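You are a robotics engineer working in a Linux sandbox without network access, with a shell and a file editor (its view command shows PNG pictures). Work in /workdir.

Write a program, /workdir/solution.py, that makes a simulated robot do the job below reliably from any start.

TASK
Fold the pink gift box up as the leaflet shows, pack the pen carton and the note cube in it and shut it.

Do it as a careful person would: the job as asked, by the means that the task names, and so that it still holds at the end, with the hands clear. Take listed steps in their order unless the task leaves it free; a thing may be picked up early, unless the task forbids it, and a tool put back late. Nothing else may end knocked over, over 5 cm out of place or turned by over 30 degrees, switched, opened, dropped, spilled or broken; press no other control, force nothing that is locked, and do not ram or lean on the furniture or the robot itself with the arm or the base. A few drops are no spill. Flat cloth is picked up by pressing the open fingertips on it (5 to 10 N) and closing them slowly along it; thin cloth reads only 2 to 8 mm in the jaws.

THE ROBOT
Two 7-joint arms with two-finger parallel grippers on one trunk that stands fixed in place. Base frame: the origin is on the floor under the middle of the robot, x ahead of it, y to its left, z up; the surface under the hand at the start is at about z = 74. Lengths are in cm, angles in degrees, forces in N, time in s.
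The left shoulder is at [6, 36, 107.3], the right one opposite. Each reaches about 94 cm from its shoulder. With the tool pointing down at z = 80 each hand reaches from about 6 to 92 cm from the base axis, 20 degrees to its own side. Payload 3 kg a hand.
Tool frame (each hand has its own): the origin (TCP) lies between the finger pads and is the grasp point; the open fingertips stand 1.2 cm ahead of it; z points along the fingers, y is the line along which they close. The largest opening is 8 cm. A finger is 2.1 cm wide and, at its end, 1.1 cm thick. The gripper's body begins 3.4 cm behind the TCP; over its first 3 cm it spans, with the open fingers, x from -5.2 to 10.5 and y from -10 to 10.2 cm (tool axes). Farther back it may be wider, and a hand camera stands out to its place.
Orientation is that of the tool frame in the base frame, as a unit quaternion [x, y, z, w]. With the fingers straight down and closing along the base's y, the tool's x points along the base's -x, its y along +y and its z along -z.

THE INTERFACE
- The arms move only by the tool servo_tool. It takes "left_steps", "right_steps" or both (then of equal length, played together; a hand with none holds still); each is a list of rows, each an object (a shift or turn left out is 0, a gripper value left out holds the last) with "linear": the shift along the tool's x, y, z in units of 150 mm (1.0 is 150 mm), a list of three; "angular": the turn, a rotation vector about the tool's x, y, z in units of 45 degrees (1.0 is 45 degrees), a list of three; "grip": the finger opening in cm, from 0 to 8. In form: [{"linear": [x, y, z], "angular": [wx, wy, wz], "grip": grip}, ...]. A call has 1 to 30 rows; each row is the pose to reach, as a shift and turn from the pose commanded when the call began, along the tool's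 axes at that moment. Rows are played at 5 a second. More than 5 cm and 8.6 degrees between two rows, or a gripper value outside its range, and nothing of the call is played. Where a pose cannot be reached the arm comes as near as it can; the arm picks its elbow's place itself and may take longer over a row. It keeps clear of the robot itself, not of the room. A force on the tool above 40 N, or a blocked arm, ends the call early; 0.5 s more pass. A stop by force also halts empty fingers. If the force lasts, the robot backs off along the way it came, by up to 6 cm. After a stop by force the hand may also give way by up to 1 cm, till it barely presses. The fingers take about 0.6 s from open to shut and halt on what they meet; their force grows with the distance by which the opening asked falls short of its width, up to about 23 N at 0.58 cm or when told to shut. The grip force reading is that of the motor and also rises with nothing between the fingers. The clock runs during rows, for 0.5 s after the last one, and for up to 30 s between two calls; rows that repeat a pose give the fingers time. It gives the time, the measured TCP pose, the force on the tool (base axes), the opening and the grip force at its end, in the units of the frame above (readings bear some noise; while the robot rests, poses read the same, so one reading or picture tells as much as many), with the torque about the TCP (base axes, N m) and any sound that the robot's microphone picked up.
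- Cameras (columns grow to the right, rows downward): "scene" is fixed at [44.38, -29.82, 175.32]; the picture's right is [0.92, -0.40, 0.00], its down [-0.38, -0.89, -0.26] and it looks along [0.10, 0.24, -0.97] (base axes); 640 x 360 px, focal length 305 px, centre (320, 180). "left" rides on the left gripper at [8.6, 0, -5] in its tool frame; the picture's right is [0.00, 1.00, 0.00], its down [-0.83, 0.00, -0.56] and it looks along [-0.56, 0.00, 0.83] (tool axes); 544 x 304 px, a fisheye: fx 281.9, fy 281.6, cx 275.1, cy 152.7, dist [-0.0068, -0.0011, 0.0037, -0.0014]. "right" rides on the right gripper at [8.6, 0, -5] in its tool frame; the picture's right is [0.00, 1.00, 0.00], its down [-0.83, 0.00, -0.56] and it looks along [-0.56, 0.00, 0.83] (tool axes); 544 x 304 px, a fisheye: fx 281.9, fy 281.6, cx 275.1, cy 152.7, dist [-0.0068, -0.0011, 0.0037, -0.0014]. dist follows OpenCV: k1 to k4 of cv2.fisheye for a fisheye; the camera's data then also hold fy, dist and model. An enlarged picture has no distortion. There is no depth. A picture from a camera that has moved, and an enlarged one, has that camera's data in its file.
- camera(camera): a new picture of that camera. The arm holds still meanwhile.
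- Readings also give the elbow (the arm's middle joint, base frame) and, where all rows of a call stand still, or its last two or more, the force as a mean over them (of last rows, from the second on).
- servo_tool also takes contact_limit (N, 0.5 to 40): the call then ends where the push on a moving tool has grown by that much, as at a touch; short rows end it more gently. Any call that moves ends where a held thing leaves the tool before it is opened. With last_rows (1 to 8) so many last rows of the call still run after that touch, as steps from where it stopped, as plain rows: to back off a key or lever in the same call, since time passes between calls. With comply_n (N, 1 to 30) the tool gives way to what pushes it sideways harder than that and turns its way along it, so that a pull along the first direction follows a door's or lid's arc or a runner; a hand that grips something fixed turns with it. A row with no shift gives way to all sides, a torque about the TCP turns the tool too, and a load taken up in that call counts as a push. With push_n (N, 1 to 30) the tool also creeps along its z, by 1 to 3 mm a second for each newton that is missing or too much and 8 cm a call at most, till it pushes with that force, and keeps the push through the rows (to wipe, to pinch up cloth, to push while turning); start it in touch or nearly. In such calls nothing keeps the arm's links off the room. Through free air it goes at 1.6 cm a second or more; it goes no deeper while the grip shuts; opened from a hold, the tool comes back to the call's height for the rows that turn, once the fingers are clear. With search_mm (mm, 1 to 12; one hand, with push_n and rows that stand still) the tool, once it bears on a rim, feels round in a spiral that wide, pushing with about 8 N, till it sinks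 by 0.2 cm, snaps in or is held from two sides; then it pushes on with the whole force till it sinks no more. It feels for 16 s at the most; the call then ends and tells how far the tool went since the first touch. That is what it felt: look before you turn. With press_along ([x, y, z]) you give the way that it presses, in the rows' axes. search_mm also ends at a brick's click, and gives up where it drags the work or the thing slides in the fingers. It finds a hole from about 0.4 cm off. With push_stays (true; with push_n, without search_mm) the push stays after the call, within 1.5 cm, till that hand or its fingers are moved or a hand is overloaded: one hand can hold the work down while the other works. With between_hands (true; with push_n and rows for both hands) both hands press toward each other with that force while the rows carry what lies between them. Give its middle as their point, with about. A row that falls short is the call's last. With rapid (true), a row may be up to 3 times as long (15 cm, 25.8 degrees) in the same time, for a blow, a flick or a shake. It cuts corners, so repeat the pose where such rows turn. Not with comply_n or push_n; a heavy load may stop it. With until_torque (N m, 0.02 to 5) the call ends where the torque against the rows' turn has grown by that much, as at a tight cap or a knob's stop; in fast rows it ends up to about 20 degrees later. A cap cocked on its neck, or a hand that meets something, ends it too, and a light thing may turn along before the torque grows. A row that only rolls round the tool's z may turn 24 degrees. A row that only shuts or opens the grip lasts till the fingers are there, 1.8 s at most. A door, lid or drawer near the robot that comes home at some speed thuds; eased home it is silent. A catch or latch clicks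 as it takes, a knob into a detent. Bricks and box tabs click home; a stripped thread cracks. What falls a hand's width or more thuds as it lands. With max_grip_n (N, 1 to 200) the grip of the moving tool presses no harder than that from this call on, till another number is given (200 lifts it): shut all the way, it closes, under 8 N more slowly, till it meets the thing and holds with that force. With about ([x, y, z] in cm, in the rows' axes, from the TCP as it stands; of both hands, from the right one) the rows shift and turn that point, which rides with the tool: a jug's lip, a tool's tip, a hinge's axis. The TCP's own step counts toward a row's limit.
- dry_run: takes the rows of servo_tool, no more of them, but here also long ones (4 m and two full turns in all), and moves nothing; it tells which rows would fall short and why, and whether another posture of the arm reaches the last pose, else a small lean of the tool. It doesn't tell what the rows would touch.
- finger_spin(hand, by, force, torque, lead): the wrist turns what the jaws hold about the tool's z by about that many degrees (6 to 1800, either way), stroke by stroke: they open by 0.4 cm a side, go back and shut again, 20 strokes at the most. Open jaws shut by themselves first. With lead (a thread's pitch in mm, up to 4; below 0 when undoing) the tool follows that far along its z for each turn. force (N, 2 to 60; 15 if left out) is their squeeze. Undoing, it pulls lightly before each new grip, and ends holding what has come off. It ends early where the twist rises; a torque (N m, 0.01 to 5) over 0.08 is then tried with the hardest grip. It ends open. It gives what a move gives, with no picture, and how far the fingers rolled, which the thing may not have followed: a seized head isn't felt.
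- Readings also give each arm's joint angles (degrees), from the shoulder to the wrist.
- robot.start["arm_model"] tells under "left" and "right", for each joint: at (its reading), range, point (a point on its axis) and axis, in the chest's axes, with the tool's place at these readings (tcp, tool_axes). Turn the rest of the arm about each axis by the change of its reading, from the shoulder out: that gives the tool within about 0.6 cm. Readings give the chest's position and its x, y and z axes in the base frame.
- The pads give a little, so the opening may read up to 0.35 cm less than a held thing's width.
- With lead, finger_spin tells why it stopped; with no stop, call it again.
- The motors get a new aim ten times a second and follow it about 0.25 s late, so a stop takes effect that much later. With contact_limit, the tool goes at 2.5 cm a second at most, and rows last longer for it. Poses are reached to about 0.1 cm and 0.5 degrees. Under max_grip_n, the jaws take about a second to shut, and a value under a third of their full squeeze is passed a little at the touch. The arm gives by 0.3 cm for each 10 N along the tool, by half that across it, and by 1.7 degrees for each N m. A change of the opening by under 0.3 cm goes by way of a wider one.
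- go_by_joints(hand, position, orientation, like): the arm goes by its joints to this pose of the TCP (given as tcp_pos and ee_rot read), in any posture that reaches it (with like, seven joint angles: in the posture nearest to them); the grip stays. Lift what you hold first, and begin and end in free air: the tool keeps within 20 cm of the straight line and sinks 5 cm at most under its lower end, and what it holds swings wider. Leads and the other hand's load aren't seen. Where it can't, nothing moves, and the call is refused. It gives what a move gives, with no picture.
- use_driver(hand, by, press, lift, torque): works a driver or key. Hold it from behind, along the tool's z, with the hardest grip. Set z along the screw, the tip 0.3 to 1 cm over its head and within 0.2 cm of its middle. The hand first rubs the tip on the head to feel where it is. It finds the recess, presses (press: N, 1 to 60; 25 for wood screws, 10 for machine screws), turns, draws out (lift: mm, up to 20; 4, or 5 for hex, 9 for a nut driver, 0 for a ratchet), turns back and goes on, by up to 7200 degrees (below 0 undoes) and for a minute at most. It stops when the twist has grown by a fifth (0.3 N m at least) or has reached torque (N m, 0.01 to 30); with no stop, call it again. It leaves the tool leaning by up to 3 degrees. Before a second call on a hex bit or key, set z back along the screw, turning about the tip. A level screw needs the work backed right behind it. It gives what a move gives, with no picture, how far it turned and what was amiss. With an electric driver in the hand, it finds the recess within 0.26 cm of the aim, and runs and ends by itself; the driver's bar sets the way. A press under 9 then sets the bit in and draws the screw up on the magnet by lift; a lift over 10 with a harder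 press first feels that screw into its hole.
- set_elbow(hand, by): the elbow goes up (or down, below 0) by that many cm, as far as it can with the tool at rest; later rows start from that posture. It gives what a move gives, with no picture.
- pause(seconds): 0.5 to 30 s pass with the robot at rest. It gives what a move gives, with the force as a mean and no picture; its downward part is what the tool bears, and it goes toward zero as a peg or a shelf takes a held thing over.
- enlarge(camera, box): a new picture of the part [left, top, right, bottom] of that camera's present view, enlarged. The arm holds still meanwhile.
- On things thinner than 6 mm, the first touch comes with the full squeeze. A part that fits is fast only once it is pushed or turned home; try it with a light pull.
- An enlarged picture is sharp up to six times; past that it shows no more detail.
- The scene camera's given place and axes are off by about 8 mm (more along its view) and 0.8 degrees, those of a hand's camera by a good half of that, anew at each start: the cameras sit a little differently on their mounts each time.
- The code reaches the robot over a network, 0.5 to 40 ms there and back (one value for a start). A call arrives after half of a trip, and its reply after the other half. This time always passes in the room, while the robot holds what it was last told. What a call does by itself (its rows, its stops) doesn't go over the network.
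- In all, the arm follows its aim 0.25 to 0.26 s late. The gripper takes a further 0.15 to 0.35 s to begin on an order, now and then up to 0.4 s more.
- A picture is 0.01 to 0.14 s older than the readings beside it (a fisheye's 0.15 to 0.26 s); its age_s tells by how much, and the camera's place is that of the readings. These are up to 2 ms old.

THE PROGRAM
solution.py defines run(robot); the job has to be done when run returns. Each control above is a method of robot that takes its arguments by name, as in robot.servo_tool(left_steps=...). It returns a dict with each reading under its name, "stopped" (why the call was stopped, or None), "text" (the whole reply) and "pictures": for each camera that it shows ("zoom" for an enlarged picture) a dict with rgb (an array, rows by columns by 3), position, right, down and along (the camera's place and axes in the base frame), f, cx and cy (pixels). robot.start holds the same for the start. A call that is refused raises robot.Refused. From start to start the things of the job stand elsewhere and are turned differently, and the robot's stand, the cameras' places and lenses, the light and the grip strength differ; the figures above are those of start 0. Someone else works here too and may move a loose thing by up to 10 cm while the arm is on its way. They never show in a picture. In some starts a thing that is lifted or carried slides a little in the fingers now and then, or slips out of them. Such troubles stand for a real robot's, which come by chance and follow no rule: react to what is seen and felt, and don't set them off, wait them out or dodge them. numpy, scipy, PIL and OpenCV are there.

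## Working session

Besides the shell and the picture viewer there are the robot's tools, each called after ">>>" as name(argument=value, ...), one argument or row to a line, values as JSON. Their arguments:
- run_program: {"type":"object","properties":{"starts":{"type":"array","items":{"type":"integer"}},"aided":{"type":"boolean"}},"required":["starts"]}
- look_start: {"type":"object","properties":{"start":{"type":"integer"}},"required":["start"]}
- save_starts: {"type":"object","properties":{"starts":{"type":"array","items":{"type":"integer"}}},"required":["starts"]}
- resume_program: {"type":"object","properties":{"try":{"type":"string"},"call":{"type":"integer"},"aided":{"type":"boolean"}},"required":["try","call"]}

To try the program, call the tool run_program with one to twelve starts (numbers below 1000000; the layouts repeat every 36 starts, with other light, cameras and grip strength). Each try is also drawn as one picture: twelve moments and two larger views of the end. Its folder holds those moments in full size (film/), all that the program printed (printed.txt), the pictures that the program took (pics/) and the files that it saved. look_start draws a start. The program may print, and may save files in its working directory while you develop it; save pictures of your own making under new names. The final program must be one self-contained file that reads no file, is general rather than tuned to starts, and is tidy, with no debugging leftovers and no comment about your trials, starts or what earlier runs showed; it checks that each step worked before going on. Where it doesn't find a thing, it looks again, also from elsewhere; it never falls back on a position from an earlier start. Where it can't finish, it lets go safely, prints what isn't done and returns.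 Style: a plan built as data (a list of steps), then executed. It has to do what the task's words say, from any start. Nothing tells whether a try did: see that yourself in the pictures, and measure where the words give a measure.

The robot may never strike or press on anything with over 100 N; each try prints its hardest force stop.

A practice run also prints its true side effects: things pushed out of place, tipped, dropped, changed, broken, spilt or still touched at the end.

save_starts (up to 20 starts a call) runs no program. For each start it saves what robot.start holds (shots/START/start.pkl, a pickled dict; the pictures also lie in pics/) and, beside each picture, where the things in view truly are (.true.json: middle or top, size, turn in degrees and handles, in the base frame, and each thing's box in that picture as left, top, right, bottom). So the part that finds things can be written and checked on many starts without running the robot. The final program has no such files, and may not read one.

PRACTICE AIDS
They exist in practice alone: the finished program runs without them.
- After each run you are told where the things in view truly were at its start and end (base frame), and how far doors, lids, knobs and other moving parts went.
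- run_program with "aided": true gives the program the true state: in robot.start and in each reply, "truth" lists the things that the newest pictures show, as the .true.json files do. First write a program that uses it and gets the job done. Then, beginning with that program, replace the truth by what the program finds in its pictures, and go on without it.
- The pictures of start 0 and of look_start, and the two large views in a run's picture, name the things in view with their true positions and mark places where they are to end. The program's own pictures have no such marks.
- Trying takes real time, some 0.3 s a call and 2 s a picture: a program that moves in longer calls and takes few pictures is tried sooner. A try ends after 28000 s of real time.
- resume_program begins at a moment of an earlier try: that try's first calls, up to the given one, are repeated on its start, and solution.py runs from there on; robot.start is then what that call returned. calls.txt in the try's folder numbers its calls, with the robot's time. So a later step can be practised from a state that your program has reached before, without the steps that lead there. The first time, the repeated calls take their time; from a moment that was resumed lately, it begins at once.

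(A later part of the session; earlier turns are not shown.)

```bash
cd /workdir; cat src/f_close.py
```

```text
# ---------------------------------------------------------------- wings and tuck flap

WING_SWEEP = ((12.3, 4.6, 11.5), (11.8, 3.4, 11.5), (11, 2.4, 11.8), (9.9, 1.8, 12.4),
              (8.6, 1.8, 13), (7.4, 2, 13), (6.3, 2.3, 13))


def fold_wing(job, side):
    """Sweep the lid's wing round with one finger and pinch it flat, so that it springs back to just past square."""
    arms, turn = job.arms, from_side(side, 35)

    def behind(u, v, z):
        return job.at(side * (u + 0.6), v + 3.85, z, turn, 5.5)

    arms.move(side, job.at(side * 25, 4, 16, from_side(side, 60), 5.5), job.at(side * 22, 10, 13, turn))
    arms.stage(side, behind(18, 8.4, 11.5))
    arms.move(side, behind(12.3, 8.4, 11.5), speed=3)
    arms.move(side, *(behind(*spot) for spot in WING_SWEEP), STILL, speed=0.6)
    arms.move(side, *(job.at(side * 6.9, 6.3, 13, grip=opening) for opening in (5, 4, 3, 2, 0, 0, 0, 0, 0, 0)))
    layers = arms.gap(side)
    arms.move(side, *[job.at(side * 6.9, 5, 13, grip=5)] * 3, job.at(side * 16, 5, 16), speed=2)
    arms.move(side, job.at(side * 25, 0, 20, from_side(side, 60)))
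    require(0.36 < layers < 0.8, "the wing has not come round")
    job.folds["wing", side] = 95


def on_lid(ajar, along):
    """v and z of a point on the lid, this far from its crease, when the lid is this many degrees from shut."""
    c, s = cos_sin(ajar)
    return np.array([np.interp(ajar, (92, 110), (5.9, 6.45)) - along * c, 5.63 + along * s])


def lid_ajar(job):
    """How many degrees the lid is from shut."""
    return 180 - job.folds["back"] - job.folds["lid"]


def on_flap(job, ajar, tilt, out=1.1, grip=None):
    """Jaws on the tuck flap, which leans to the front by tilt."""
    c, s = cos_sin(tilt)
    return job.at(-4.5, *(on_lid(ajar, LID) + out * np.array([-s, c])), along_wall(LEFT, 90 - tilt, 7), grip)


def fold_flap(job):
    """Keep the tuck flap upright and lay the lid back under it. The lid stays leaning back, clear for packing."""
    arms = job.arms
    arms.move(LEFT, job.at(-25, 2, 28, upright(-1, 0), 5))
    arms.swing(LEFT, job.at(-22, 5, 28, upright(-1, 0)), ELBOW_OUT)
    arms.stage(LEFT, job.at(-8, 6.5, 28), on_flap(job, 93, 0, out=6.5))
    arms.move(LEFT, on_flap(job, 93, 0), speed=2)
    require(0.12 < arms.grip(LEFT, 0) < 0.5, "the tuck flap is not in the fingers")
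    laying_back = [on_flap(job, ajar, np.interp(ajar, (116, 170), (0, 17))) for ajar in sweep(93, 170, 6)]
    arms.move(LEFT, *laying_back, *[STILL] * 5)
    arms.move(LEFT, *(on_flap(job, ajar, 16) for ajar in sweep(162, 128, 7)))
    arms.grip(LEFT, 4)
    arms.move(LEFT, on_flap(job, 128, 16, out=8), job.at(-24, 6, 24, upright(-1, 0), 8), speed=3)
    confirm(job, LEFT, {"back": 84, "lid": -31, "flap": 50}, {"lid": 8, "flap": 10}, {"lid": -22, "flap": 35},
            "tuck flap and lid are not bent as they should be")


# ---------------------------------------------------------------- packing

Berth = namedtuple("Berth", "v turn roll lean release opening")
Berth.__doc__ = "Where an item goes, how the hand is held, and the height and opening at which it lets go."
BERTHS = {PEN: Berth(-2.25, upright(-1, 0), 90, 0, 3.9, 4.7), CUBE: Berth(3.05, FACING, 0, 12, 2.0, 6.5)}
OFF_MIDDLE, CARRYING = 1.0, 8.0


def pen_in_fingers(job, lean):
    """The middle of the carried pen carton, from the hand's own picture; None if it is gone or hangs askew."""
    view, (tip, turn, _) = job.look(PEN.hand), job.arms.pose(PEN.hand)
    faces = [face * (1, 1, -1) + (0, 0, PEN.size[2] - GRASP_DEPTH) for face in block_faces(PEN.size)]

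    def faces_of(values, eye=None):
        return [tip + (turn * about("y", lean + values[3])).apply(face + values[:3]) for face in faces]

    def overlap(values):
        covered = view.cover(faces_of(values)) > 0
        return (covered & view.colours["blue"]).sum() - (covered & (view.colours["wood"] | view.colours["pink"])).sum()

    guesses = [np.array([slid - OFF_MIDDLE, 0, 0, tilt])
               for slid, tilt in product(sweep(-2.5, 2.5, 0.25), (0, -6, 6, 12))]
    values, share = fit_outline([view], faces_of, max(guesses, key=overlap), (0.5, 0.2, 0.3, 5), PEN.colour)
    well_held = share > 0.3 and abs(values[0] + OFF_MIDDLE) < 3 and abs(values[3]) < 15
    return np.vstack(faces_of(values)).mean(0) if well_held else None


def let_pen_down(job, u, v, lean):
    """The carton has to lie in the very middle, to leave room for the lid's wings at both its ends."""
    arms, side = job.arms, PEN.hand
    for height in (CARRYING, BERTHS[PEN].release):
        arms.move(side, job.at(u, v, height), STILL, speed=0.8, contact_limit=6)
        middle = pen_in_fingers(job, lean) if holding(job, PEN) else None
        if middle is None:
            return False
        u -= job.box.local(middle)[0]
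        arms.move(side, job.at(u, v, job.box.local(arms.aim[side].tip)[2]), STILL, speed=0.5, contact_limit=6)
    return True


def let_cube_down(job, u, v):
    """A cube that comes to stand on the pen carton's edge is tried again a little further back."""
    arms, side, release = job.arms, CUBE.hand, BERTHS[CUBE].release
    for further in (0, 0.3, 0.6):
        height = job.box.local(arms.pose(side).tip)[2]
        if height > release + 0.6 and holding(job, CUBE):
            arms.move(side, job.at(u, v + further, min(height + 0.4, CARRYING)), STILL, speed=0.8)
            arms.move(side, job.at(u, v + further, release), STILL, speed=0.8, contact_limit=6)
    return holding(job, CUBE)


def lower_into_box(job, item, lean):
    """Carry the held item in from the front and let it down over its berth. Tells whether it is still well held."""
    arms, side, berth = job.arms, item.hand, BERTHS[item]
    u, v, _ = (0, berth.v, 0) + OFF_MIDDLE * berth.turn.apply([1, 0, 0])
    turn = berth.turn * about("y", -lean)
    if not arms.move(side, job.at(side * 25, -8, 4.5, turn), job.at(side * 21, -8, CARRYING), speed=3.5):
        return False
    measure(job, [-side])
    arms.stage(side, job.at(0, -8, CARRYING), job.at(u, v, CARRYING), speed=3.5)
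    return let_pen_down(job, u, v, lean) if item is PEN else let_cube_down(job, u, v)


def packed(job, item, view):
    """Does this picture from above show the item on its berth?"""
    place, _ = fit_item(item, Place(*job.box.point((0, BERTHS[item].v, 0))[:2], job.box.yaw), [view], CARD)
    u, v, _ = job.box.local((place.x, place.y, 0))
    top = view.cover([place.point(block_faces(item.size)[1])]) > 0
    inside = abs(u) < 9 - item.size[0] / 2 and abs(v) < 6.6 - item.size[1] / 2
    return inside and view.colours[item.colour][top].mean() > 0.2


def pack(job, item):
    """Put the item on its berth in the box, and fetch it again if it is lost on the way."""
    arms, side, berth = job.arms, item.hand, BERTHS[item]
    for _ in range(6):
        lean = pick_up(job, item, berth.roll, berth.lean, OFF_MIDDLE)
        arrived = lower_into_box(job, item, lean)
        arms.grip(side, berth.opening)
        arms.move(side, arms.shifted(side, (0, 0, 5)), speed=1.5)
        u, v, _ = job.box.local(arms.aim[side].tip)
        if not arrived:
            arms.move(side, job.at(u, min(v, -2), 24))
        arms.stage(side, job.at(0, -2.5 * (item is PEN), 14, berth.turn, 8))
        view = job.look(side)
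        arms.move(side, job.at(0, -9, 16), job.at(side * 27, -9, 22))
        measure_afresh(job)
        if packed(job, item, view):
            return
        job.items[item] = find_item(job, item, job.look_with_both() + [job.look("scene")])
        u, v, _ = job.box.local((*job.items[item][:2], 0))
        require(abs(u) > 12 or abs(v) > 8, f"the {item.name} has come to lie badly in the box")
    raise Failed(f"the {item.name} keeps slipping from the fingers")


# ---------------------------------------------------------------- shutting the lid

def behind_lid(job, ajar, near, gap=0.0):
    """Shut fingertips that push the lid from behind: on its far edge at first, at last this near to its crease."""
    (c, s), (lean_c, lean_s) = cos_sin(ajar), cos_sin(15)
    along = np.interp(ajar, (35, 47, 55, 72, 80), (near, 6, 7, 11, LID))
    tip = on_lid(ajar, along) + (CARD / 2 + gap) * np.array([s, c]) + 1.05 * np.array([lean_c, -lean_s])
    tip -= np.interp(ajar, (67, 80), (0, 0.9)) * np.array([lean_s, lean_c])
    way = job.at(0, *tip, upright(0, 1) * about("y", -15), 0)
    return way._replace(turn=reaching(LEFT, job.box.point((0, tip[0] + 3.5, 0))) * way.turn)


def at_front(job, v, z):
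    """Fingertips that point at the box from the front, one on either side of the front wall's notch."""
    return job.at(0, v, z, from_front(35), 4)


def bring_lid_down(job, near):
    """With the right hand as a stop on the front wall, push the lid till it is two thirds shut."""
    arms, ajar = job.arms, max(lid_ajar(job) + 3, 55)
    start = behind_lid(job, ajar, near, gap=1.5)
    arms.together({LEFT: [job.at(-24, 8, 27, upright(-1, 1), 0), job.at(-12, 17, 27, upright(0, 1)),
                          start._replace(tip=np.append(start.tip[:2], TABLE + 25))],
                   RIGHT: [job.at(22, -14, 18, upright(1, 0), 4), job.at(10, -16, 14, upright(0.3, 1)),
                           at_front(job, -14, 7)]})
    arms.settle({LEFT: [start], RIGHT: [at_front(job, -8, 6.2)]}, speed=3)
    arms.move(RIGHT, at_front(job, -6.2, 5.7))
    arms.move(LEFT, *(behind_lid(job, angle, near) for angle in sweep(ajar, 35, 4)), STILL)
    arms.move(RIGHT, at_front(job, -7.5, 6.1), at_front(job, -12, 6.5), at_front(job, -12, 13), STILL, speed=2)
    job.folds.update(back=90, lid=54, flap=50)
    measure(job, [RIGHT], {"lid": 3, "flap": 5})


def bend_flap_under(job, lower):
    """Bend the flap under from the front, this much lower than usual. Tells whether the box stayed about where it was.

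    The fingertips keep sliding up the flap, which presses the lid against the other hand and so holds the box.
    """
    def depth_seen():
        place, _, _ = fit_box(job.box, job.folds, {"lid": 3}, [job.look(LEFT)])
        return job.box.local((place.x, place.y, 0))[1]

    before = depth_seen()
    bending = ((-8.6, 12.6), (-7.6, 11.2), (-6.6, 10.05), (-5.85, 9.3), (-5.3, 8.95 - lower), (-4.42, 8.95 - lower))
    job.arms.move(RIGHT, *(at_front(job, *spot) for spot in bending), STILL, speed=0.4, contact_limit=18)
    slid = np.clip(depth_seen() - before, 0, 3)
    job.box = Place(*job.box.point((0, slid, 0))[:2], job.box.yaw)
    return slid < 0.4


def tuck_flap_in(job, near, lower):
    """Lower the bent flap behind the front wall with both hands, and let it go once its edge is well inside."""
    arms, ajar, stages = job.arms, sweep(35, 10, 1.2), (10, 17, 22.5, 28.5, 35)
    depths = np.interp(ajar, stages, (-6.3, -5.35, -5.02, -4.75, -4.42))
    heights = np.interp(ajar, stages, (6.85, 6.85, 7.3 - lower / 3, 8.05 - lower / 1.5, 8.95 - lower))
    arms.together({LEFT: [behind_lid(job, angle, near) for angle in ajar],
                   RIGHT: [at_front(job, *spot) for spot in zip(depths, heights)]}, contact_limit=11)
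    arms.move(RIGHT, at_front(job, -9, 7), at_front(job, -9, 4), speed=1)


def press_lid_home(job):
    """Press the lid down and push the front wall upright. Tells whether the lid came to bear on the box."""
    arms = job.arms
    shut = WALL + CARD / 2 + corner_drop(arms.aim[LEFT].turn)
    arms.move(LEFT, job.at(0, -0.3, shut - 0.5), speed=0.25, contact_limit=16)
    home = arms.pose(LEFT).tip[2] - TABLE < shut + 0.3 and arms.force(LEFT)[2] > 4
    arms.move(RIGHT, at_front(job, -6.6, 4), STILL, STILL, speed=0.4, contact_limit=5)
    return home


def back_off_lid(job):
    arms = job.arms
    arms.together({LEFT: [arms.shifted(LEFT, (0, 0, 1)), job.at(0, 7, 22)],
                   RIGHT: [at_front(job, -9, 4.5), at_front(job, -15, 11)]}, speed=2)
    arms.move(RIGHT, job.at(12, -16, 16, upright(0.5, 1)), job.at(24, -12, 20, upright(1, 0)))


def lid_stands_open(job):
    """Seen from behind, a lid or flap that is not down hides the strip in front of the box."""
    job.arms.stage(LEFT, job.at(0, 7, 22, upright(0, 1), 8))
    job.arms.wait(3)
    view = job.look(LEFT)
    strip = view.cover([job.box.point(dense([(u, v, WALL + CARD) for u, v in mirrored([(7, -7.2), (7, -8.2)])]))]) > 0
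    job.arms.move(LEFT, job.at(-16, 4, 27, upright(-1, 1)))
    return view.colours["pink"][strip].mean() > 0.25


def shut_lid(job):
    """Tuck the flap in and press the lid home; if it springs open, try again with the fingertips lower."""
    for near, lower in ((6, 0), (4.2, 0.3), (4.2, 0.5), (3.5, 0.5)):
        bring_lid_down(job, near)
        home = bend_flap_under(job, lower)
        if home:
            tuck_flap_in(job, near, lower)
            home = press_lid_home(job)
        back_off_lid(job)
        stays_shut = not lid_stands_open(job)
        stand_by(job, LEFT, RIGHT)
        if home and stays_shut:
            return
        job.folds.update(back=90, lid=50, flap=55)
        measure(job, SIDES, {"lid": 8}, [{"lid": 10}, {"lid": 30}, {"lid": 85, "flap": 90}])
    raise Failed("the tuck flap does not go in")
```

```bash
cd /workdir; cat src/c_arms.py src/d_job.py
```

```text
# ---------------------------------------------------------------- moving

Way = namedtuple("Way", "tip turn grip", defaults=(None, None, None))
Way.__doc__ = "A place for the fingertips, an orientation and an opening; what is left out stays."
STILL = Way()
TIP = np.array([0, 0, 1.2])
DOWN = Rotation.from_quat([0, 1, 0, 0])
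SHOULDER = {LEFT: np.array([6.0, 36.0]), RIGHT: np.array([6.0, -36.0])}
EASY_REACH, HAND_LENGTH = 76.5, 22.0
EASY_POSTURE = [10, 10, 0, 125, 0, 40, 10]
ELBOW_ASIDE = [-85, 30, 85, 150, -55, 30, 50]
ELBOW_OUT = [-45, 35, 75, 148, -50, 35, -25]
WRIST_OVER = [-13, 5, 50, 142, -100, 15, 37]
UPPER_ARM, FOREARM, WRIST = 2, 4, 5
FULL_GRIP = 200


def hand_axes(fingers, camera):
    """The orientation with the fingers along one direction and the camera on the side of the other."""
    z = np.array(fingers, float) / np.linalg.norm(fingers)
    y = np.cross(z, camera) / np.linalg.norm(np.cross(z, camera))
    return Rotation.from_matrix(np.stack([np.cross(y, z), y, z], 1))


def upright(u, v):
    return hand_axes((0, 0, -1), (u, v, 0))


def from_side(side, pitch):
    c, s = cos_sin(pitch)
    return hand_axes((-side * c, 0, -s), (0, 0, 1))


def from_front(pitch):
    c, s = cos_sin(pitch)
    return hand_axes((0, c, -s), (0, 1, 0))


def along_wall(side, angle, lean=0.0):
    """Jaws astride a front wall that stands at this angle, with the camera out to one side."""
    c, s = cos_sin(angle)
    return hand_axes((0, c, -s), (side, 0, 0)) * about("y", -lean)


FACING = upright(0, -1)


def tilt_and_roll(side, turn):
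    """An orientation as a tilt from straight down and a roll that lies within the wrist's range."""
    fingers = turn.apply([0, 0, 1])
    axis = np.cross([0, 0, -1], fingers)
    tilt = axis / (np.linalg.norm(axis) + 1e-12) * np.degrees(np.arctan2(np.linalg.norm(axis), -fingers[2]))
    camera = (Rotation.from_rotvec(-tilt, degrees=True) * turn).apply([1, 0, 0])
    return np.array([*tilt[:2], wrapped(np.degrees(np.arctan2(-side * camera[1], -camera[0])) - 55) + 55])


def orientation(side, values):
    return Rotation.from_rotvec([*values[:2], 0], degrees=True) * about("z", side * values[2]) * DOWN


def reaching(side, point):
    """The tilt that keeps the wrist within easy reach while the fingertips are at this point."""
    out = np.asarray(point)[:2] - SHOULDER[side]
    angle = np.arcsin(np.clip((np.linalg.norm(out) - EASY_REACH) / HAND_LENGTH, 0, 0.6))
    return Rotation.from_rotvec(np.array([out[1], -out[0], 0]) / np.linalg.norm(out) * angle)


def corner_drop(turn, opening=0.0):
    """How far the fingertips' lowest corner lies below their middle."""
    return abs(turn.as_matrix()[2]) @ (1.05, opening / 2 + 1.1, 0)


class Arms:
    """Turns paths of Ways into rows, and keeps track of what each hand was last told."""

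    def __init__(self, robot):
        self.robot, self.reading, self.clicks = robot, robot.start, 0
        self.aim = {side: self.pose(side) for side in SIDES}

    def pose(self, side):
        turn = Rotation.from_quat(self.reading[NAME[side] + "_ee_rot"])
        return Way(np.array(self.reading[NAME[side] + "_tcp_pos"]) + turn.apply(TIP), turn)

    def gap(self, side):
        return self.reading[NAME[side] + "_finger_gap"]

    def holds(self, side):
        return self.gap(side) > 0.12 and self.reading[NAME[side] + "_gripper_force"] > 5

    def force(self, side):
        return np.array(self.reading[NAME[side] + "_contact_force"])

    def shifted(self, side, shift, grip=None):
        return Way(self.aim[side].tip + shift, None, grip)

    def rows(self, side, path, speed):
        tip, turn, _ = self.aim[side]
        rows = []
        for way in path:
            next_tip, next_turn = (tip if way.tip is None else way.tip), (turn if way.turn is None else way.turn)
            start, end = tilt_and_roll(side, turn), tilt_and_roll(side, next_turn)
            swing = np.linalg.norm(end[:2] - start[:2]) * 0.4 + np.linalg.norm(end - start)
            count = max(1, int(np.ceil(max(np.linalg.norm(next_tip - tip) / speed, swing / 8.4) - 1e-6)))
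            rows += [Way(tip + (next_tip - tip) * part, orientation(side, start + (end - start) * part), way.grip)
                     for part in np.arange(1, count + 1) / count]
            tip, turn = next_tip, next_turn
        return rows

    def steps(self, side, rows):
        tip, turn, _ = self.aim[side]
        steps = []
        for row in rows:
            shift = row.tip - row.turn.apply(TIP) - tip + turn.apply(TIP)
            steps.append({"linear": (turn.inv().apply(shift) / 15).tolist(),
                          "angular": ((turn.inv() * row.turn).as_rotvec(degrees=True) / 45).tolist()})
            if row.grip is not None:
                steps[-1]["grip"] = float(np.clip(row.grip, 0, 8))
        return steps

    def together(self, paths, speed=4.5, dodges=3, **options):
        """Play a path for each hand, at most speed cm a row. Tells whether the paths were played to their end.

        Where the wrists would meet, an empty hand leans outward about its fingertips and goes on.
        """
        rows = {side: self.rows(side, path, speed) for side, path in paths.items()}
        count = max(map(len, rows.values()))
        rows = {side: own + own[-1:] * (count - len(own)) for side, own in rows.items()}
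        for first in range(0, count, 30):
            chunk = {side: own[first:first + 30] for side, own in rows.items()}
            self.reading = self.robot.servo_tool(
                **{NAME[side] + "_steps": self.steps(side, own) for side, own in chunk.items()}, **options)
            text, stop = self.reading["text"], self.reading["stopped"] or ""
            self.clicks += "heard: click" in text
            short = "short by" in text or "as far as the arm can" in text
            self.aim.update({side: self.pose(side) if stop or short else own[-1] for side, own in chunk.items()})
            crowded = re.search(r"(left|right) hand out of reach.*row (\d+): the arm would meet the other", text)
            side = crowded and (LEFT if crowded[1] == "left" else RIGHT)
            if crowded and dodges and not self.holds(side):
                rest = {hand: own[first + int(crowded[2]) - 1:] for hand, own in rows.items()}
                rest[side] = [row._replace(turn=about("x", 6 * side) * row.turn) for row in rest[side]]
                return self.together(rest, speed, dodges - 1, **options)
            if short:
                raise OutOfReach("a pose is out of the arm's reach")
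            jolt = re.search(r"stopped in row (\d+).*passed its limit", text)
            if jolt:
                self.aim = {side: self.pose(side) for side in SIDES}
                rest = {side: own[first + max(0, int(jolt[1]) - 2):] for side, own in rows.items()}
                return "contact_limit" not in options and self.go_on_gently(rest, options)
            if stop and "as much as was asked" not in stop and "left the tool" not in stop:
                raise Blocked("the arm was blocked")
            if stop:
                return False
        return True

    def go_on_gently(self, paths, options):
        """After a jolt, try the rest of the way slowly; only a hand that is held up again counts as blocked."""
        self.together(paths, 1.0, contact_limit=16, **options)
        if any(np.linalg.norm(self.aim[side].tip - path[-1].tip) > 0.6 for side, path in paths.items()):
            raise Blocked("the hand was blocked")
        return True

    def move(self, side, *path, speed=4.5, **options):
        return self.together({side: list(path)}, speed, **options)

    def settle(self, paths, speed=4.5):
        """Play paths that end in free air, and go on from where the hands then truly are."""
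        self.together({side: [*path, STILL, STILL] for side, path in paths.items()}, speed)
        for side in paths:
            self.aim[side] = Way(self.pose(side).tip, self.aim[side].turn)

    def stage(self, side, *path, speed=4.5):
        self.settle({side: path}, speed)

    def grip(self, side, opening):
        """Open or shut the jaws and give the opening that they reach."""
        if not self.move(side, *[Way(grip=opening)] * 3):
            self.move(side, *[Way(grip=opening)] * 3)
        return self.gap(side)

    def wait(self, seconds):
        self.reading = self.robot.pause(seconds=seconds)

    def joint(self, side, number):
        return self.reading[NAME[side] + "_joint angles"][number]

    def swing(self, side, way, posture):
        """Go through free air to a pose, in the posture nearest to these joint angles if that can be had."""
        try:
            self.reading = self.robot.go_by_joints(hand=NAME[side], position=(way.tip - way.turn.apply(TIP)).tolist(),
                                                   orientation=way.turn.as_quat().tolist(), like=posture)
            self.aim[side] = self.pose(side)
        except self.robot.Refused:
            self.stage(side, way)

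    def adopt(self, side, posture):
        """Take up a posture, given for a hand without roll, and leave the hand where it is."""
        roll = tilt_and_roll(side, self.aim[side].turn)[2]
        self.swing(side, self.aim[side], [*posture[:-1], float(posture[-1] - roll)])

    def ease(self, side):
        """Give the arm its usual posture again if elbow or wrist have wandered."""
        if max(abs(self.joint(side, UPPER_ARM)), abs(self.joint(side, FOREARM))) > 24:
            self.adopt(side, EASY_POSTURE)

    def keep_wrist_bent(self, side):
        """Put the elbow aside if the wrist is about to straighten, for there it may flip over."""
        if self.joint(side, WRIST) < 27:
            self.adopt(side, ELBOW_ASIDE)


# ---------------------------------------------------------------- what is known of the scene

ROOM = Place(0.0, 0.0, SQUARE)
GRASP_DEPTH, HOVER = 0.95, 12
HAND_OUTLINES = [dense([(-x0, -y, 0), (x1, -y, 0), (x1, y, 0), (-x0, y, 0)], 3)
                 for x0, x1, y in ((2.5, 2.5, 10.3), (5.5, 11, 2), (5, 5, 5))]


class Job:
    """The robot, and all that has been seen of the table, the box and the things to pack."""

    def __init__(self, robot):
        self.robot, self.arms = robot, Arms(robot)
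        self.mounts = {LEFT: np.zeros(6), RIGHT: np.zeros(6), "scene": np.zeros(6)}
        self.box, self.folds, self.anchor = None, {}, None
        self.items = {}
        self.table = self.furniture = self.front = None
        self.edge_place = self.flat_place = self.work_place = None

    def at(self, u, v, z, turn=None, grip=None, frame=None):
        """A Way given in the box frame."""
        frame = frame or self.box
        return Way(frame.point((u, v, z)), turn and about("z", frame.yaw) * turn, grip)

    def look(self, camera):
        name = NAME.get(camera, camera)
        return View(self.robot.camera(camera=name)["pictures"][name], self.mounts[camera])

    def look_with_both(self):
        return [self.look(side) for side in SIDES]

    def overview(self, x, y, height, spread, outward):
        """Pictures from both hands, held high on either side of a spot."""
        turns = {side: upright(side, 0) if outward else FACING for side in SIDES}
        self.arms.settle({side: [self.at(side * spread - y, x, height, turns[side], 8, ROOM)] for side in SIDES})
        return self.look_with_both()

    def locate_blank(self, views):
        """Update the flat box's place, searching the whole table if it is not where it was."""
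        place, _, share = fit_box(self.box, {}, {}, views)
        if share < 0.6:
            _, place = search_blank(views + [self.look("scene")])
            place, _, share = fit_box(place, {}, {}, views)
        require(share > 0.5, "the flat box is not in sight")
        self.box = place


def first_gap(line, coordinates):
    """The coordinate at which a line of map cells first leaves the table."""
    return coordinates[np.argmin(np.append(line[:-1], False))]


def map_table(job, views, close_views):
    """Find the table's front edge and what stands round the free part, and choose the places to work at."""
    blank = footprint(box_faces(job.box, {}, OVERHEAD)) > 0
    x, y, _ = job.box.point((0, 4, 0))
    row, column = np.searchsorted(MAP_X, x), np.searchsorted(MAP_Y, y)
    job.table, near = table_top(views, blank), table_top(close_views, blank)
    free = job.table & open_air([view for view in views if view.mount is not job.mounts["scene"]], 3)
    front = np.median([first_gap(near[row::-1, c], MAP_X[row::-1]) for c in range(column - 50, column + 50)])
    front += CELL / 2
    rows = np.flatnonzero((MAP_X > front + 8) & (MAP_X < front + 28))
    left = np.median([first_gap(job.table[r, column:], MAP_Y[column:]) for r in rows])
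    right = np.median([first_gap(free[r, column::-1], MAP_Y[column::-1]) for r in rows])
    middle = min(max(0.0, right + 47.5), left - 36)
    columns = np.flatnonzero(abs(MAP_Y - middle) < 14)
    back = np.percentile([first_gap(job.table[row:, c], MAP_X[row:]) for c in columns], 30)
    unknown = ~job.table & (MAP[..., 0] > front + 6) & (MAP[..., 1] < left - 4)
    job.furniture = ndimage.binary_opening(unknown, np.ones((5, 5))) | (MAP[..., 1] < right - 3.5)
    job.front, job.edge_place = front, Place(np.clip(38.5, front + 8.4, front + 9.6), middle, SQUARE)
    job.flat_place = Place(max(front + 6, min(47.0, back - 36)), middle, SQUARE)
    job.work_place = Place(max(front + 7.5, min(55.0, back - 29)), middle, SQUARE)


def survey(job):
    """Find the blank, the two things and the free part of the table, and calibrate the hand cameras."""
    views = [View(job.robot.start["pictures"][NAME.get(camera, camera)], mount) for camera, mount in job.mounts.items()]
    for x, y in ((38, 0), (50, 12), (50, -12)):
        first = job.overview(x, y, 36, 24, outward=False)
        views += first + [job.look("scene")]
        score, job.box = search_blank(views)
        if score > 0.6:
            break
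    require(score > 0.6, "the flat box is not in sight")
    x, y, _ = job.box.point((0, 4, 0))
    second = job.overview(min(x, 62), np.clip(y, -10, 15), 28, 23, outward=True)
    third = job.overview(min(x - 2, 62), np.clip(y, -10, 15), 16, 16, outward=False)
    views += second + third
    job.box = search_blank(second)[1]
    job.box, share = calibrate(job.box, first + second + third, job.mounts)
    require(share > 0.6, "the flat box does not match its pattern")

    map_table(job, views, second)
    for item in ITEMS:
        job.items[item] = find_item(job, item, views)


# ---------------------------------------------------------------- the pen carton and the note cube

def find_item(job, item, views):
    """Search these pictures for the item; failing that, look again from other places."""
    for x, y in ((None, None), (45, -item.hand * 12), (62, -item.hand * 12), (50, item.hand * 8)):
        if x is not None:
            views = job.overview(x, y, 36, 24, outward=False) + [job.look("scene")]
        score, place = search_item(item, views, job.table)
        if score > 0.5:
            return place
    raise Failed(f"the {item.name} is not in sight")


def grasp_turn(job, item, place, roll, lean):
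    """Of the ways to straddle the item, the one clear of furniture and shoulder that is nearest to the given roll."""
    furniture = ndimage.binary_dilation(job.furniture, iterations=4)

    def cost(heading):
        own = tilt_and_roll(item.hand, upright(*cos_sin(heading)))[2]
        hand = Place(place.x, place.y, heading)
        body = footprint([hand.point(outline) for outline in HAND_OUTLINES])
        wrist = hand.point(((HAND_LENGTH + HOVER) * cos_sin(lean)[1], 0, 0))[:2]
        cramped = max(0.0, 31 - np.linalg.norm(wrist - SHOULDER[item.hand]))
        strain = 4 * max(0, -65 - own) + 1000 * (not -100 < own < 200)
        return abs(own - roll) + strain + 3 * (furniture & (body > 0)).sum() + 80 * cramped

    heading = min(place.yaw + np.arange(0, 360, item.period), key=cost)
    return upright(*cos_sin(heading)) * about("y", -lean)


def needed_lean(job, item, place, roll):
    """How far the hand must lean about its closing line to reach the item."""
    turn = grasp_turn(job, item, place, roll, 0)
    out = np.array([place.x, place.y]) - SHOULDER[item.hand]
    share = -turn.apply([1, 0, 0])[:2] @ out / np.linalg.norm(out)
    lacking = max(0.0, np.linalg.norm(out) - EASY_REACH) / HAND_LENGTH
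    return np.sign(share) * np.degrees(np.arcsin(min(0.55, lacking / max(abs(share), 0.3))))


def holding(job, item):
    """Do the jaws stand as wide as the item?"""
    return abs(job.arms.gap(item.hand) - item.size[1] + 0.1) < 0.45


def hover_over(job, item, roll, lean):
    """Bring the open hand over the item, following it if it has been moved."""
    arms, side = job.arms, item.hand
    for _ in range(5):
        place = job.items[item]
        tilt = max(lean, needed_lean(job, item, place, roll), key=abs)
        turn = grasp_turn(job, item, place, roll, tilt)
        above = Way(place.point((0, 0, 1)) - HOVER * turn.apply([0, 0, 1]), turn, 8)
        arms.stage(side, Way(np.append(above.tip[:2], max(above.tip[2], arms.aim[side].tip[2])), turn, 8), above)
        arms.keep_wrist_bent(side)
        view = job.look(side)
        score, seen = search_item(item, [view], job.table)
        seen, share = fit_item(item, seen, [view])
        if score < 0.5 or share < 0.4:
            job.items[item] = find_item(job, item, [view, job.look("scene")])
            continue
        job.items[item] = seen
        if seen.distance(place) < 2.5 and abs(wrapped(seen.yaw - place.yaw, item.period)) < 15:
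            return about("z", wrapped(seen.yaw - place.yaw, item.period)) * turn, tilt
    raise Failed(f"the {item.name} cannot be made out")


def pick_up(job, item, roll, lean=0.0, off_middle=0.0):
    """Grasp the item, this far from its middle on the camera's side, and lift it a little. Gives the hand's lean."""
    arms, side = job.arms, item.hand
    for _ in range(4):
        turn, tilt = hover_over(job, item, roll, lean)
        spot = job.items[item].point((0, 0, 0)) + off_middle * turn.apply([1, 0, 0]) * (1, 1, 0)
        grasp = Way(spot + (0, 0, item.size[2] - GRASP_DEPTH))
        if arms.move(side, Way(spot + (0, 0, 4.5), turn), grasp, speed=1.5, contact_limit=8):
            arms.grip(side, 0)
            if holding(job, item) and arms.move(side, Way(spot + (0, 0, 4.5)), speed=2) and holding(job, item):
                return tilt
        arms.grip(side, 8)
        arms.move(side, arms.shifted(side, (0, 0, 10)))
    raise Failed(f"the {item.name} cannot be picked up")


def free_spot(job, item, taken):
    """Where the item can wait, off the taken cells: where it lies, or else the nearest such place."""
    now, work = job.items[item], job.work_place
    room = ndimage.distance_transform_edt(~job.furniture) * CELL
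    handy = (room > 7.5) & (item.hand * (work.y - MAP[..., 1]) > 22)
    reach = np.linalg.norm(MAP - SHOULDER[item.hand], axis=-1)
    handy &= (reach > 42) & (reach < EASY_REACH)
    outline = block_faces(item.size)[0]
    cell = np.searchsorted(MAP_X, now.x), np.searchsorted(MAP_Y, now.y)
    if handy[cell] and room[cell] > 11 and not (taken & (footprint([now.point(outline)]) > 0)).any():
        return now
    barred = ndimage.binary_dilation(taken, iterations=2) | ~ndimage.binary_erosion(job.table, iterations=2)
    spots = []
    for yaw in (0, 90):
        shape = footprint([Place(0, 0, yaw).point(outline)], (-8, -8), (33, 33))
        free = handy & (cv2.dilate(barred.astype(np.uint8), shape) == 0)
        spots += [(np.hypot(x - now.x, y - now.y) + 0.15 * x + 8 * max(0, 12 - own), Place(x, y, yaw))
                  for (x, y), own in zip(MAP[free], room[free])]
    require(spots, f"there is no room for the {item.name}")
    return min(spots)[1]


def taken_cells(job):
    """The cells that the blank and the low-reaching hands will pass over."""
    route = blank_route(job)
    faces = [face for place in route[:-4:3] + route[-4:] for face in box_faces(place, {}, OVERHEAD)]
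    aside, behind = abs(MAP[..., 1] - job.work_place.y), MAP[..., 0] - job.work_place.x
    lanes = (aside < 35.5) & (behind < 12) | (aside < 25) & (behind < 16)
    return ndimage.binary_dilation(footprint(faces) > 0, iterations=7) | lanes


def set_aside(job, item):
    """Move the item out of the way of the folding, unless it already is."""
    arms, side = job.arms, item.hand
    for _ in range(6):
        spot = free_spot(job, item, taken_cells(job))
        if spot is job.items[item]:
            return
        lean = pick_up(job, item, 20)
        turn = grasp_turn(job, item, spot, tilt_and_roll(side, arms.aim[side].turn)[2], lean)
        if arms.move(side, Way(spot.point((0, 0, 4)), turn), speed=3) and holding(job, item):
            arms.move(side, Way(spot.point((0, 0, item.size[2] - GRASP_DEPTH + 0.05))), speed=1, contact_limit=6)
        arms.grip(side, 8)
        arms.stage(side, arms.shifted(side, (0, 0, 14)))
        view = job.look(side)
        job.items[item] = fit_item(item, find_item(job, item, [view]), [view])[0]
        if job.items[item].distance(spot) < 1.2:
            return
    raise Failed(f"the {item.name} cannot be set aside")


# ---------------------------------------------------------------- bringing the blank to the table's edge

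BLANK_MIDDLE = (0, 5, 0)
FINGER, SKIM = 1.3, 0.13
PUSH_POINTS = [((-17.8, 5.55), (0, -1)), ((18.5, -5.45), (0, 1)), ((8.2, 24.8), (-1, 0)),
               ((-14.87, -8.6), (1, 0)), ((11.3, -11.1), (0, 1)), ((13.25, 18.5), (-1, 0))]
PIVOTS = [(u, v, 0) for u in (-7, -3.5, 0, 3.5, 7) for v in (-3, 0.5, 4, 8.5, 14)]
Turn = namedtuple("Turn", "side pivot finger push places")


def turned(place, pivot, angle):
    yaw = place.yaw + angle
    return Place(*(place.point(pivot) - Place(0, 0, yaw).point(pivot))[:2], yaw)


def plan_turn(job, box):
    """The best stroke for turning the blank toward square: one hand is the pivot, the other pushes an edge round.

    A fingertip that grazes the table jams when it moves away from its shoulder, so the stroke ends before it would.
    PUSH_POINTS holds points of the outline with the way to push there, for a turn to the left.
    """
    needed = wrapped(SQUARE - box.yaw)
    side = LEFT if needed > 0 else RIGHT
    goal, turns = job.edge_place.point(BLANK_MIDDLE), []
    leeway = max(2.0, abs(box.point(BLANK_MIDDLE)[1] - goal[1]))
    for (point, push), pivot in product(PUSH_POINTS, PIVOTS):
        point, push = (np.array([-side * u, v, 0]) for u, v in (point, push))
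        finger, pin, places = point - FINGER * push, box.point(pivot), []
        if -side * np.cross(point - pivot, push)[2] < 14 or pin[0] < job.front + 3:
            continue
        for angle in sweep(0, needed, 2):
            place = turned(box, pivot, angle)
            arm, out = place.point(finger) - pin, place.point(finger)[:2] - SHOULDER[side]
            away = side * (arm[1] * out[0] - arm[0] * out[1]) / np.linalg.norm(arm) / np.linalg.norm(out)
            if away > -0.15 or np.linalg.norm(out) > EASY_REACH + 4 or -side * arm[1] < 17:
                break
            places.append(place)
            off = place.point(BLANK_MIDDLE) - goal
            astray = 12 * max(0, 1.5 - off[0]) + 8 * max(0, off[0] - 9, abs(off[1]) - leeway)
            cost = astray + np.linalg.norm(off) - abs(angle)
            if abs(angle) >= min(10, abs(needed)):
                turns.append((cost - 15 * (angle == needed), Turn(side, pivot, finger, push, places[:])))
    require(turns, "the flat box cannot be turned from where it lies")
    return min(turns, key=lambda entry: entry[0])[1]


def askew(box):
    return abs(wrapped(box.yaw - SQUARE)) > 7


def pull_goal(job, box):
    """Where a pull can take the square blank: to the edge, and toward the middle as far as the fingertips slide."""
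    slant = 2 * max(0.0, box.x - job.edge_place.x)
    return job.edge_place._replace(y=box.y + np.clip(job.edge_place.y - box.y, -slant, slant))


def blank_route(job):
    """The places that the blank will pass on its way to the edge and from there to the working place."""
    places = [job.box]
    while askew(places[-1]):
        places += plan_turn(job, places[-1]).places
    return places + [pull_goal(job, places[-1]), job.flat_place, job.work_place]


def fingertip(side, point, height):
    """Shut fingers whose lowest corner is at this height over a point of the table."""
    turn = reaching(side, point) * about("z", SQUARE) * upright(side, 0)
    return Way(np.array([*point[:2], TABLE + height + corner_drop(turn)]), turn, 0)


def set_fingertips_down(job, points):
    """Lower both hands till they hover at these points, unless a last look shows that the blank has been moved."""
    arms, before = job.arms, job.box
    arms.settle({side: [fingertip(side, points[side], 12)] for side in SIDES})
    for side in SIDES:
        arms.ease(side)
    job.locate_blank(job.look_with_both())
    if not job.box.same_as(before):
        return False
    arms.settle({side: [fingertip(side, points[side], 1.2)] for side in SIDES})
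    arms.settle({side: [fingertip(side, points[side], 0.55)] for side in SIDES}, 0.3)
    return True


def skim(job, paths):
    """Lead fingertips through these points, clear of the table but below the card's top, trimming their height."""
    arms, count = job.arms, len(next(iter(paths.values())))
    cuts = [0, 1, 2, *range(4, count, 4), count]
    for first, last in zip(cuts, cuts[1:]):
        ways = {side: [fingertip(side, point, SKIM) for point in path[first:last]] for side, path in paths.items()}
        if not arms.together(ways, 0.45, contact_limit=15):
            return
        for side in paths:
            high = arms.pose(side).tip[2] - arms.aim[side].tip[2]
            if high > 0.08 and arms.force(side)[2] > 3:
                return
            arms.aim[side].tip[2] += 0.8 * high


def line(start, end, step=0.8):
    return np.linspace(start, end, max(3, len(sweep(0, np.linalg.norm(np.subtract(end, start)), step))))


def turn_blank(job):
    """Pin the blank with one fingertip and push it round that point with the other."""
    side, pivot, finger, push, places = plan_turn(job, job.box)
    start, pin = job.box.point(finger - 1.4 * push), job.box.point(pivot)
    if set_fingertips_down(job, {side: start, -side: pin}):
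        job.arms.move(-side, fingertip(-side, pin, CARD - 0.2), speed=0.2)
        job.box = places[-1]
        skim(job, {side: [*line(start, places[0].point(finger)), *(place.point(finger) for place in places[1:])]})


def pull_blank(job):
    """Draw the blank forward with a fingertip behind each side flap, which also squares it."""
    goal = pull_goal(job, job.box)
    x = max(job.box.point((side * 17.5, 8.2, 0))[0] for side in SIDES)
    y = job.box.point((0, x - job.box.x, 0))[1]
    starts = {side: (x, y - side * 17.5) for side in SIDES}
    if set_fingertips_down(job, starts):
        job.box = goal
        paths = [line(starts[side], goal.point((side * 17.5, 6.65, 0))[:2]) for side in SIDES]
        count = max(map(len, paths))
        skim(job, {side: np.linspace(path[0], path[-1], count) for side, path in zip(SIDES, paths)})


def push_blank_back(job):
    """Push on the front wall's edge, from beyond the table, when too much of the blank hangs over."""
    arms, goal = job.arms, job.box._replace(x=job.edge_place.x)
    arms.stage(RIGHT, job.at(14, -10, 13, upright(0.5, 1), 6), job.at(0, -13, 4, upright(0, 1)))
    arms.move(RIGHT, job.at(0, -13, -0.5), job.at(0, -12.45, -0.5, frame=goal), STILL, speed=0.6)
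    arms.move(RIGHT, job.at(0, -13, 1, frame=goal), job.at(0, -13, 10, frame=goal), job.at(14, -8, 13, upright(0.5, 1)))
    job.box = goal


def slide_to_edge(job):
    """Turn the blank square and slide it till its front wall hangs over the table's edge."""
    arms = job.arms
    for _ in range(14):
        if askew(job.box):
            stroke = turn_blank
        elif job.box.x > min(job.edge_place.x + 0.8, job.front + 10):
            stroke = pull_blank
        elif job.box.x < min(job.edge_place.x - 0.6, max(job.front + 6, 37)):
            stroke = push_blank_back
        else:
            return
        with suppress(Blocked):
            stroke(job)
        arms.settle({side: [arms.shifted(side, (0, 0, max(0, TABLE + 12 - arms.aim[side].tip[2]))),
                            fingertip(side, job.box.point(BLANK_MIDDLE) - (0, side * 19, 0), 14)] for side in SIDES})
        job.locate_blank(job.look_with_both())
    raise Failed("the flat box cannot be slid to the table's edge")
```

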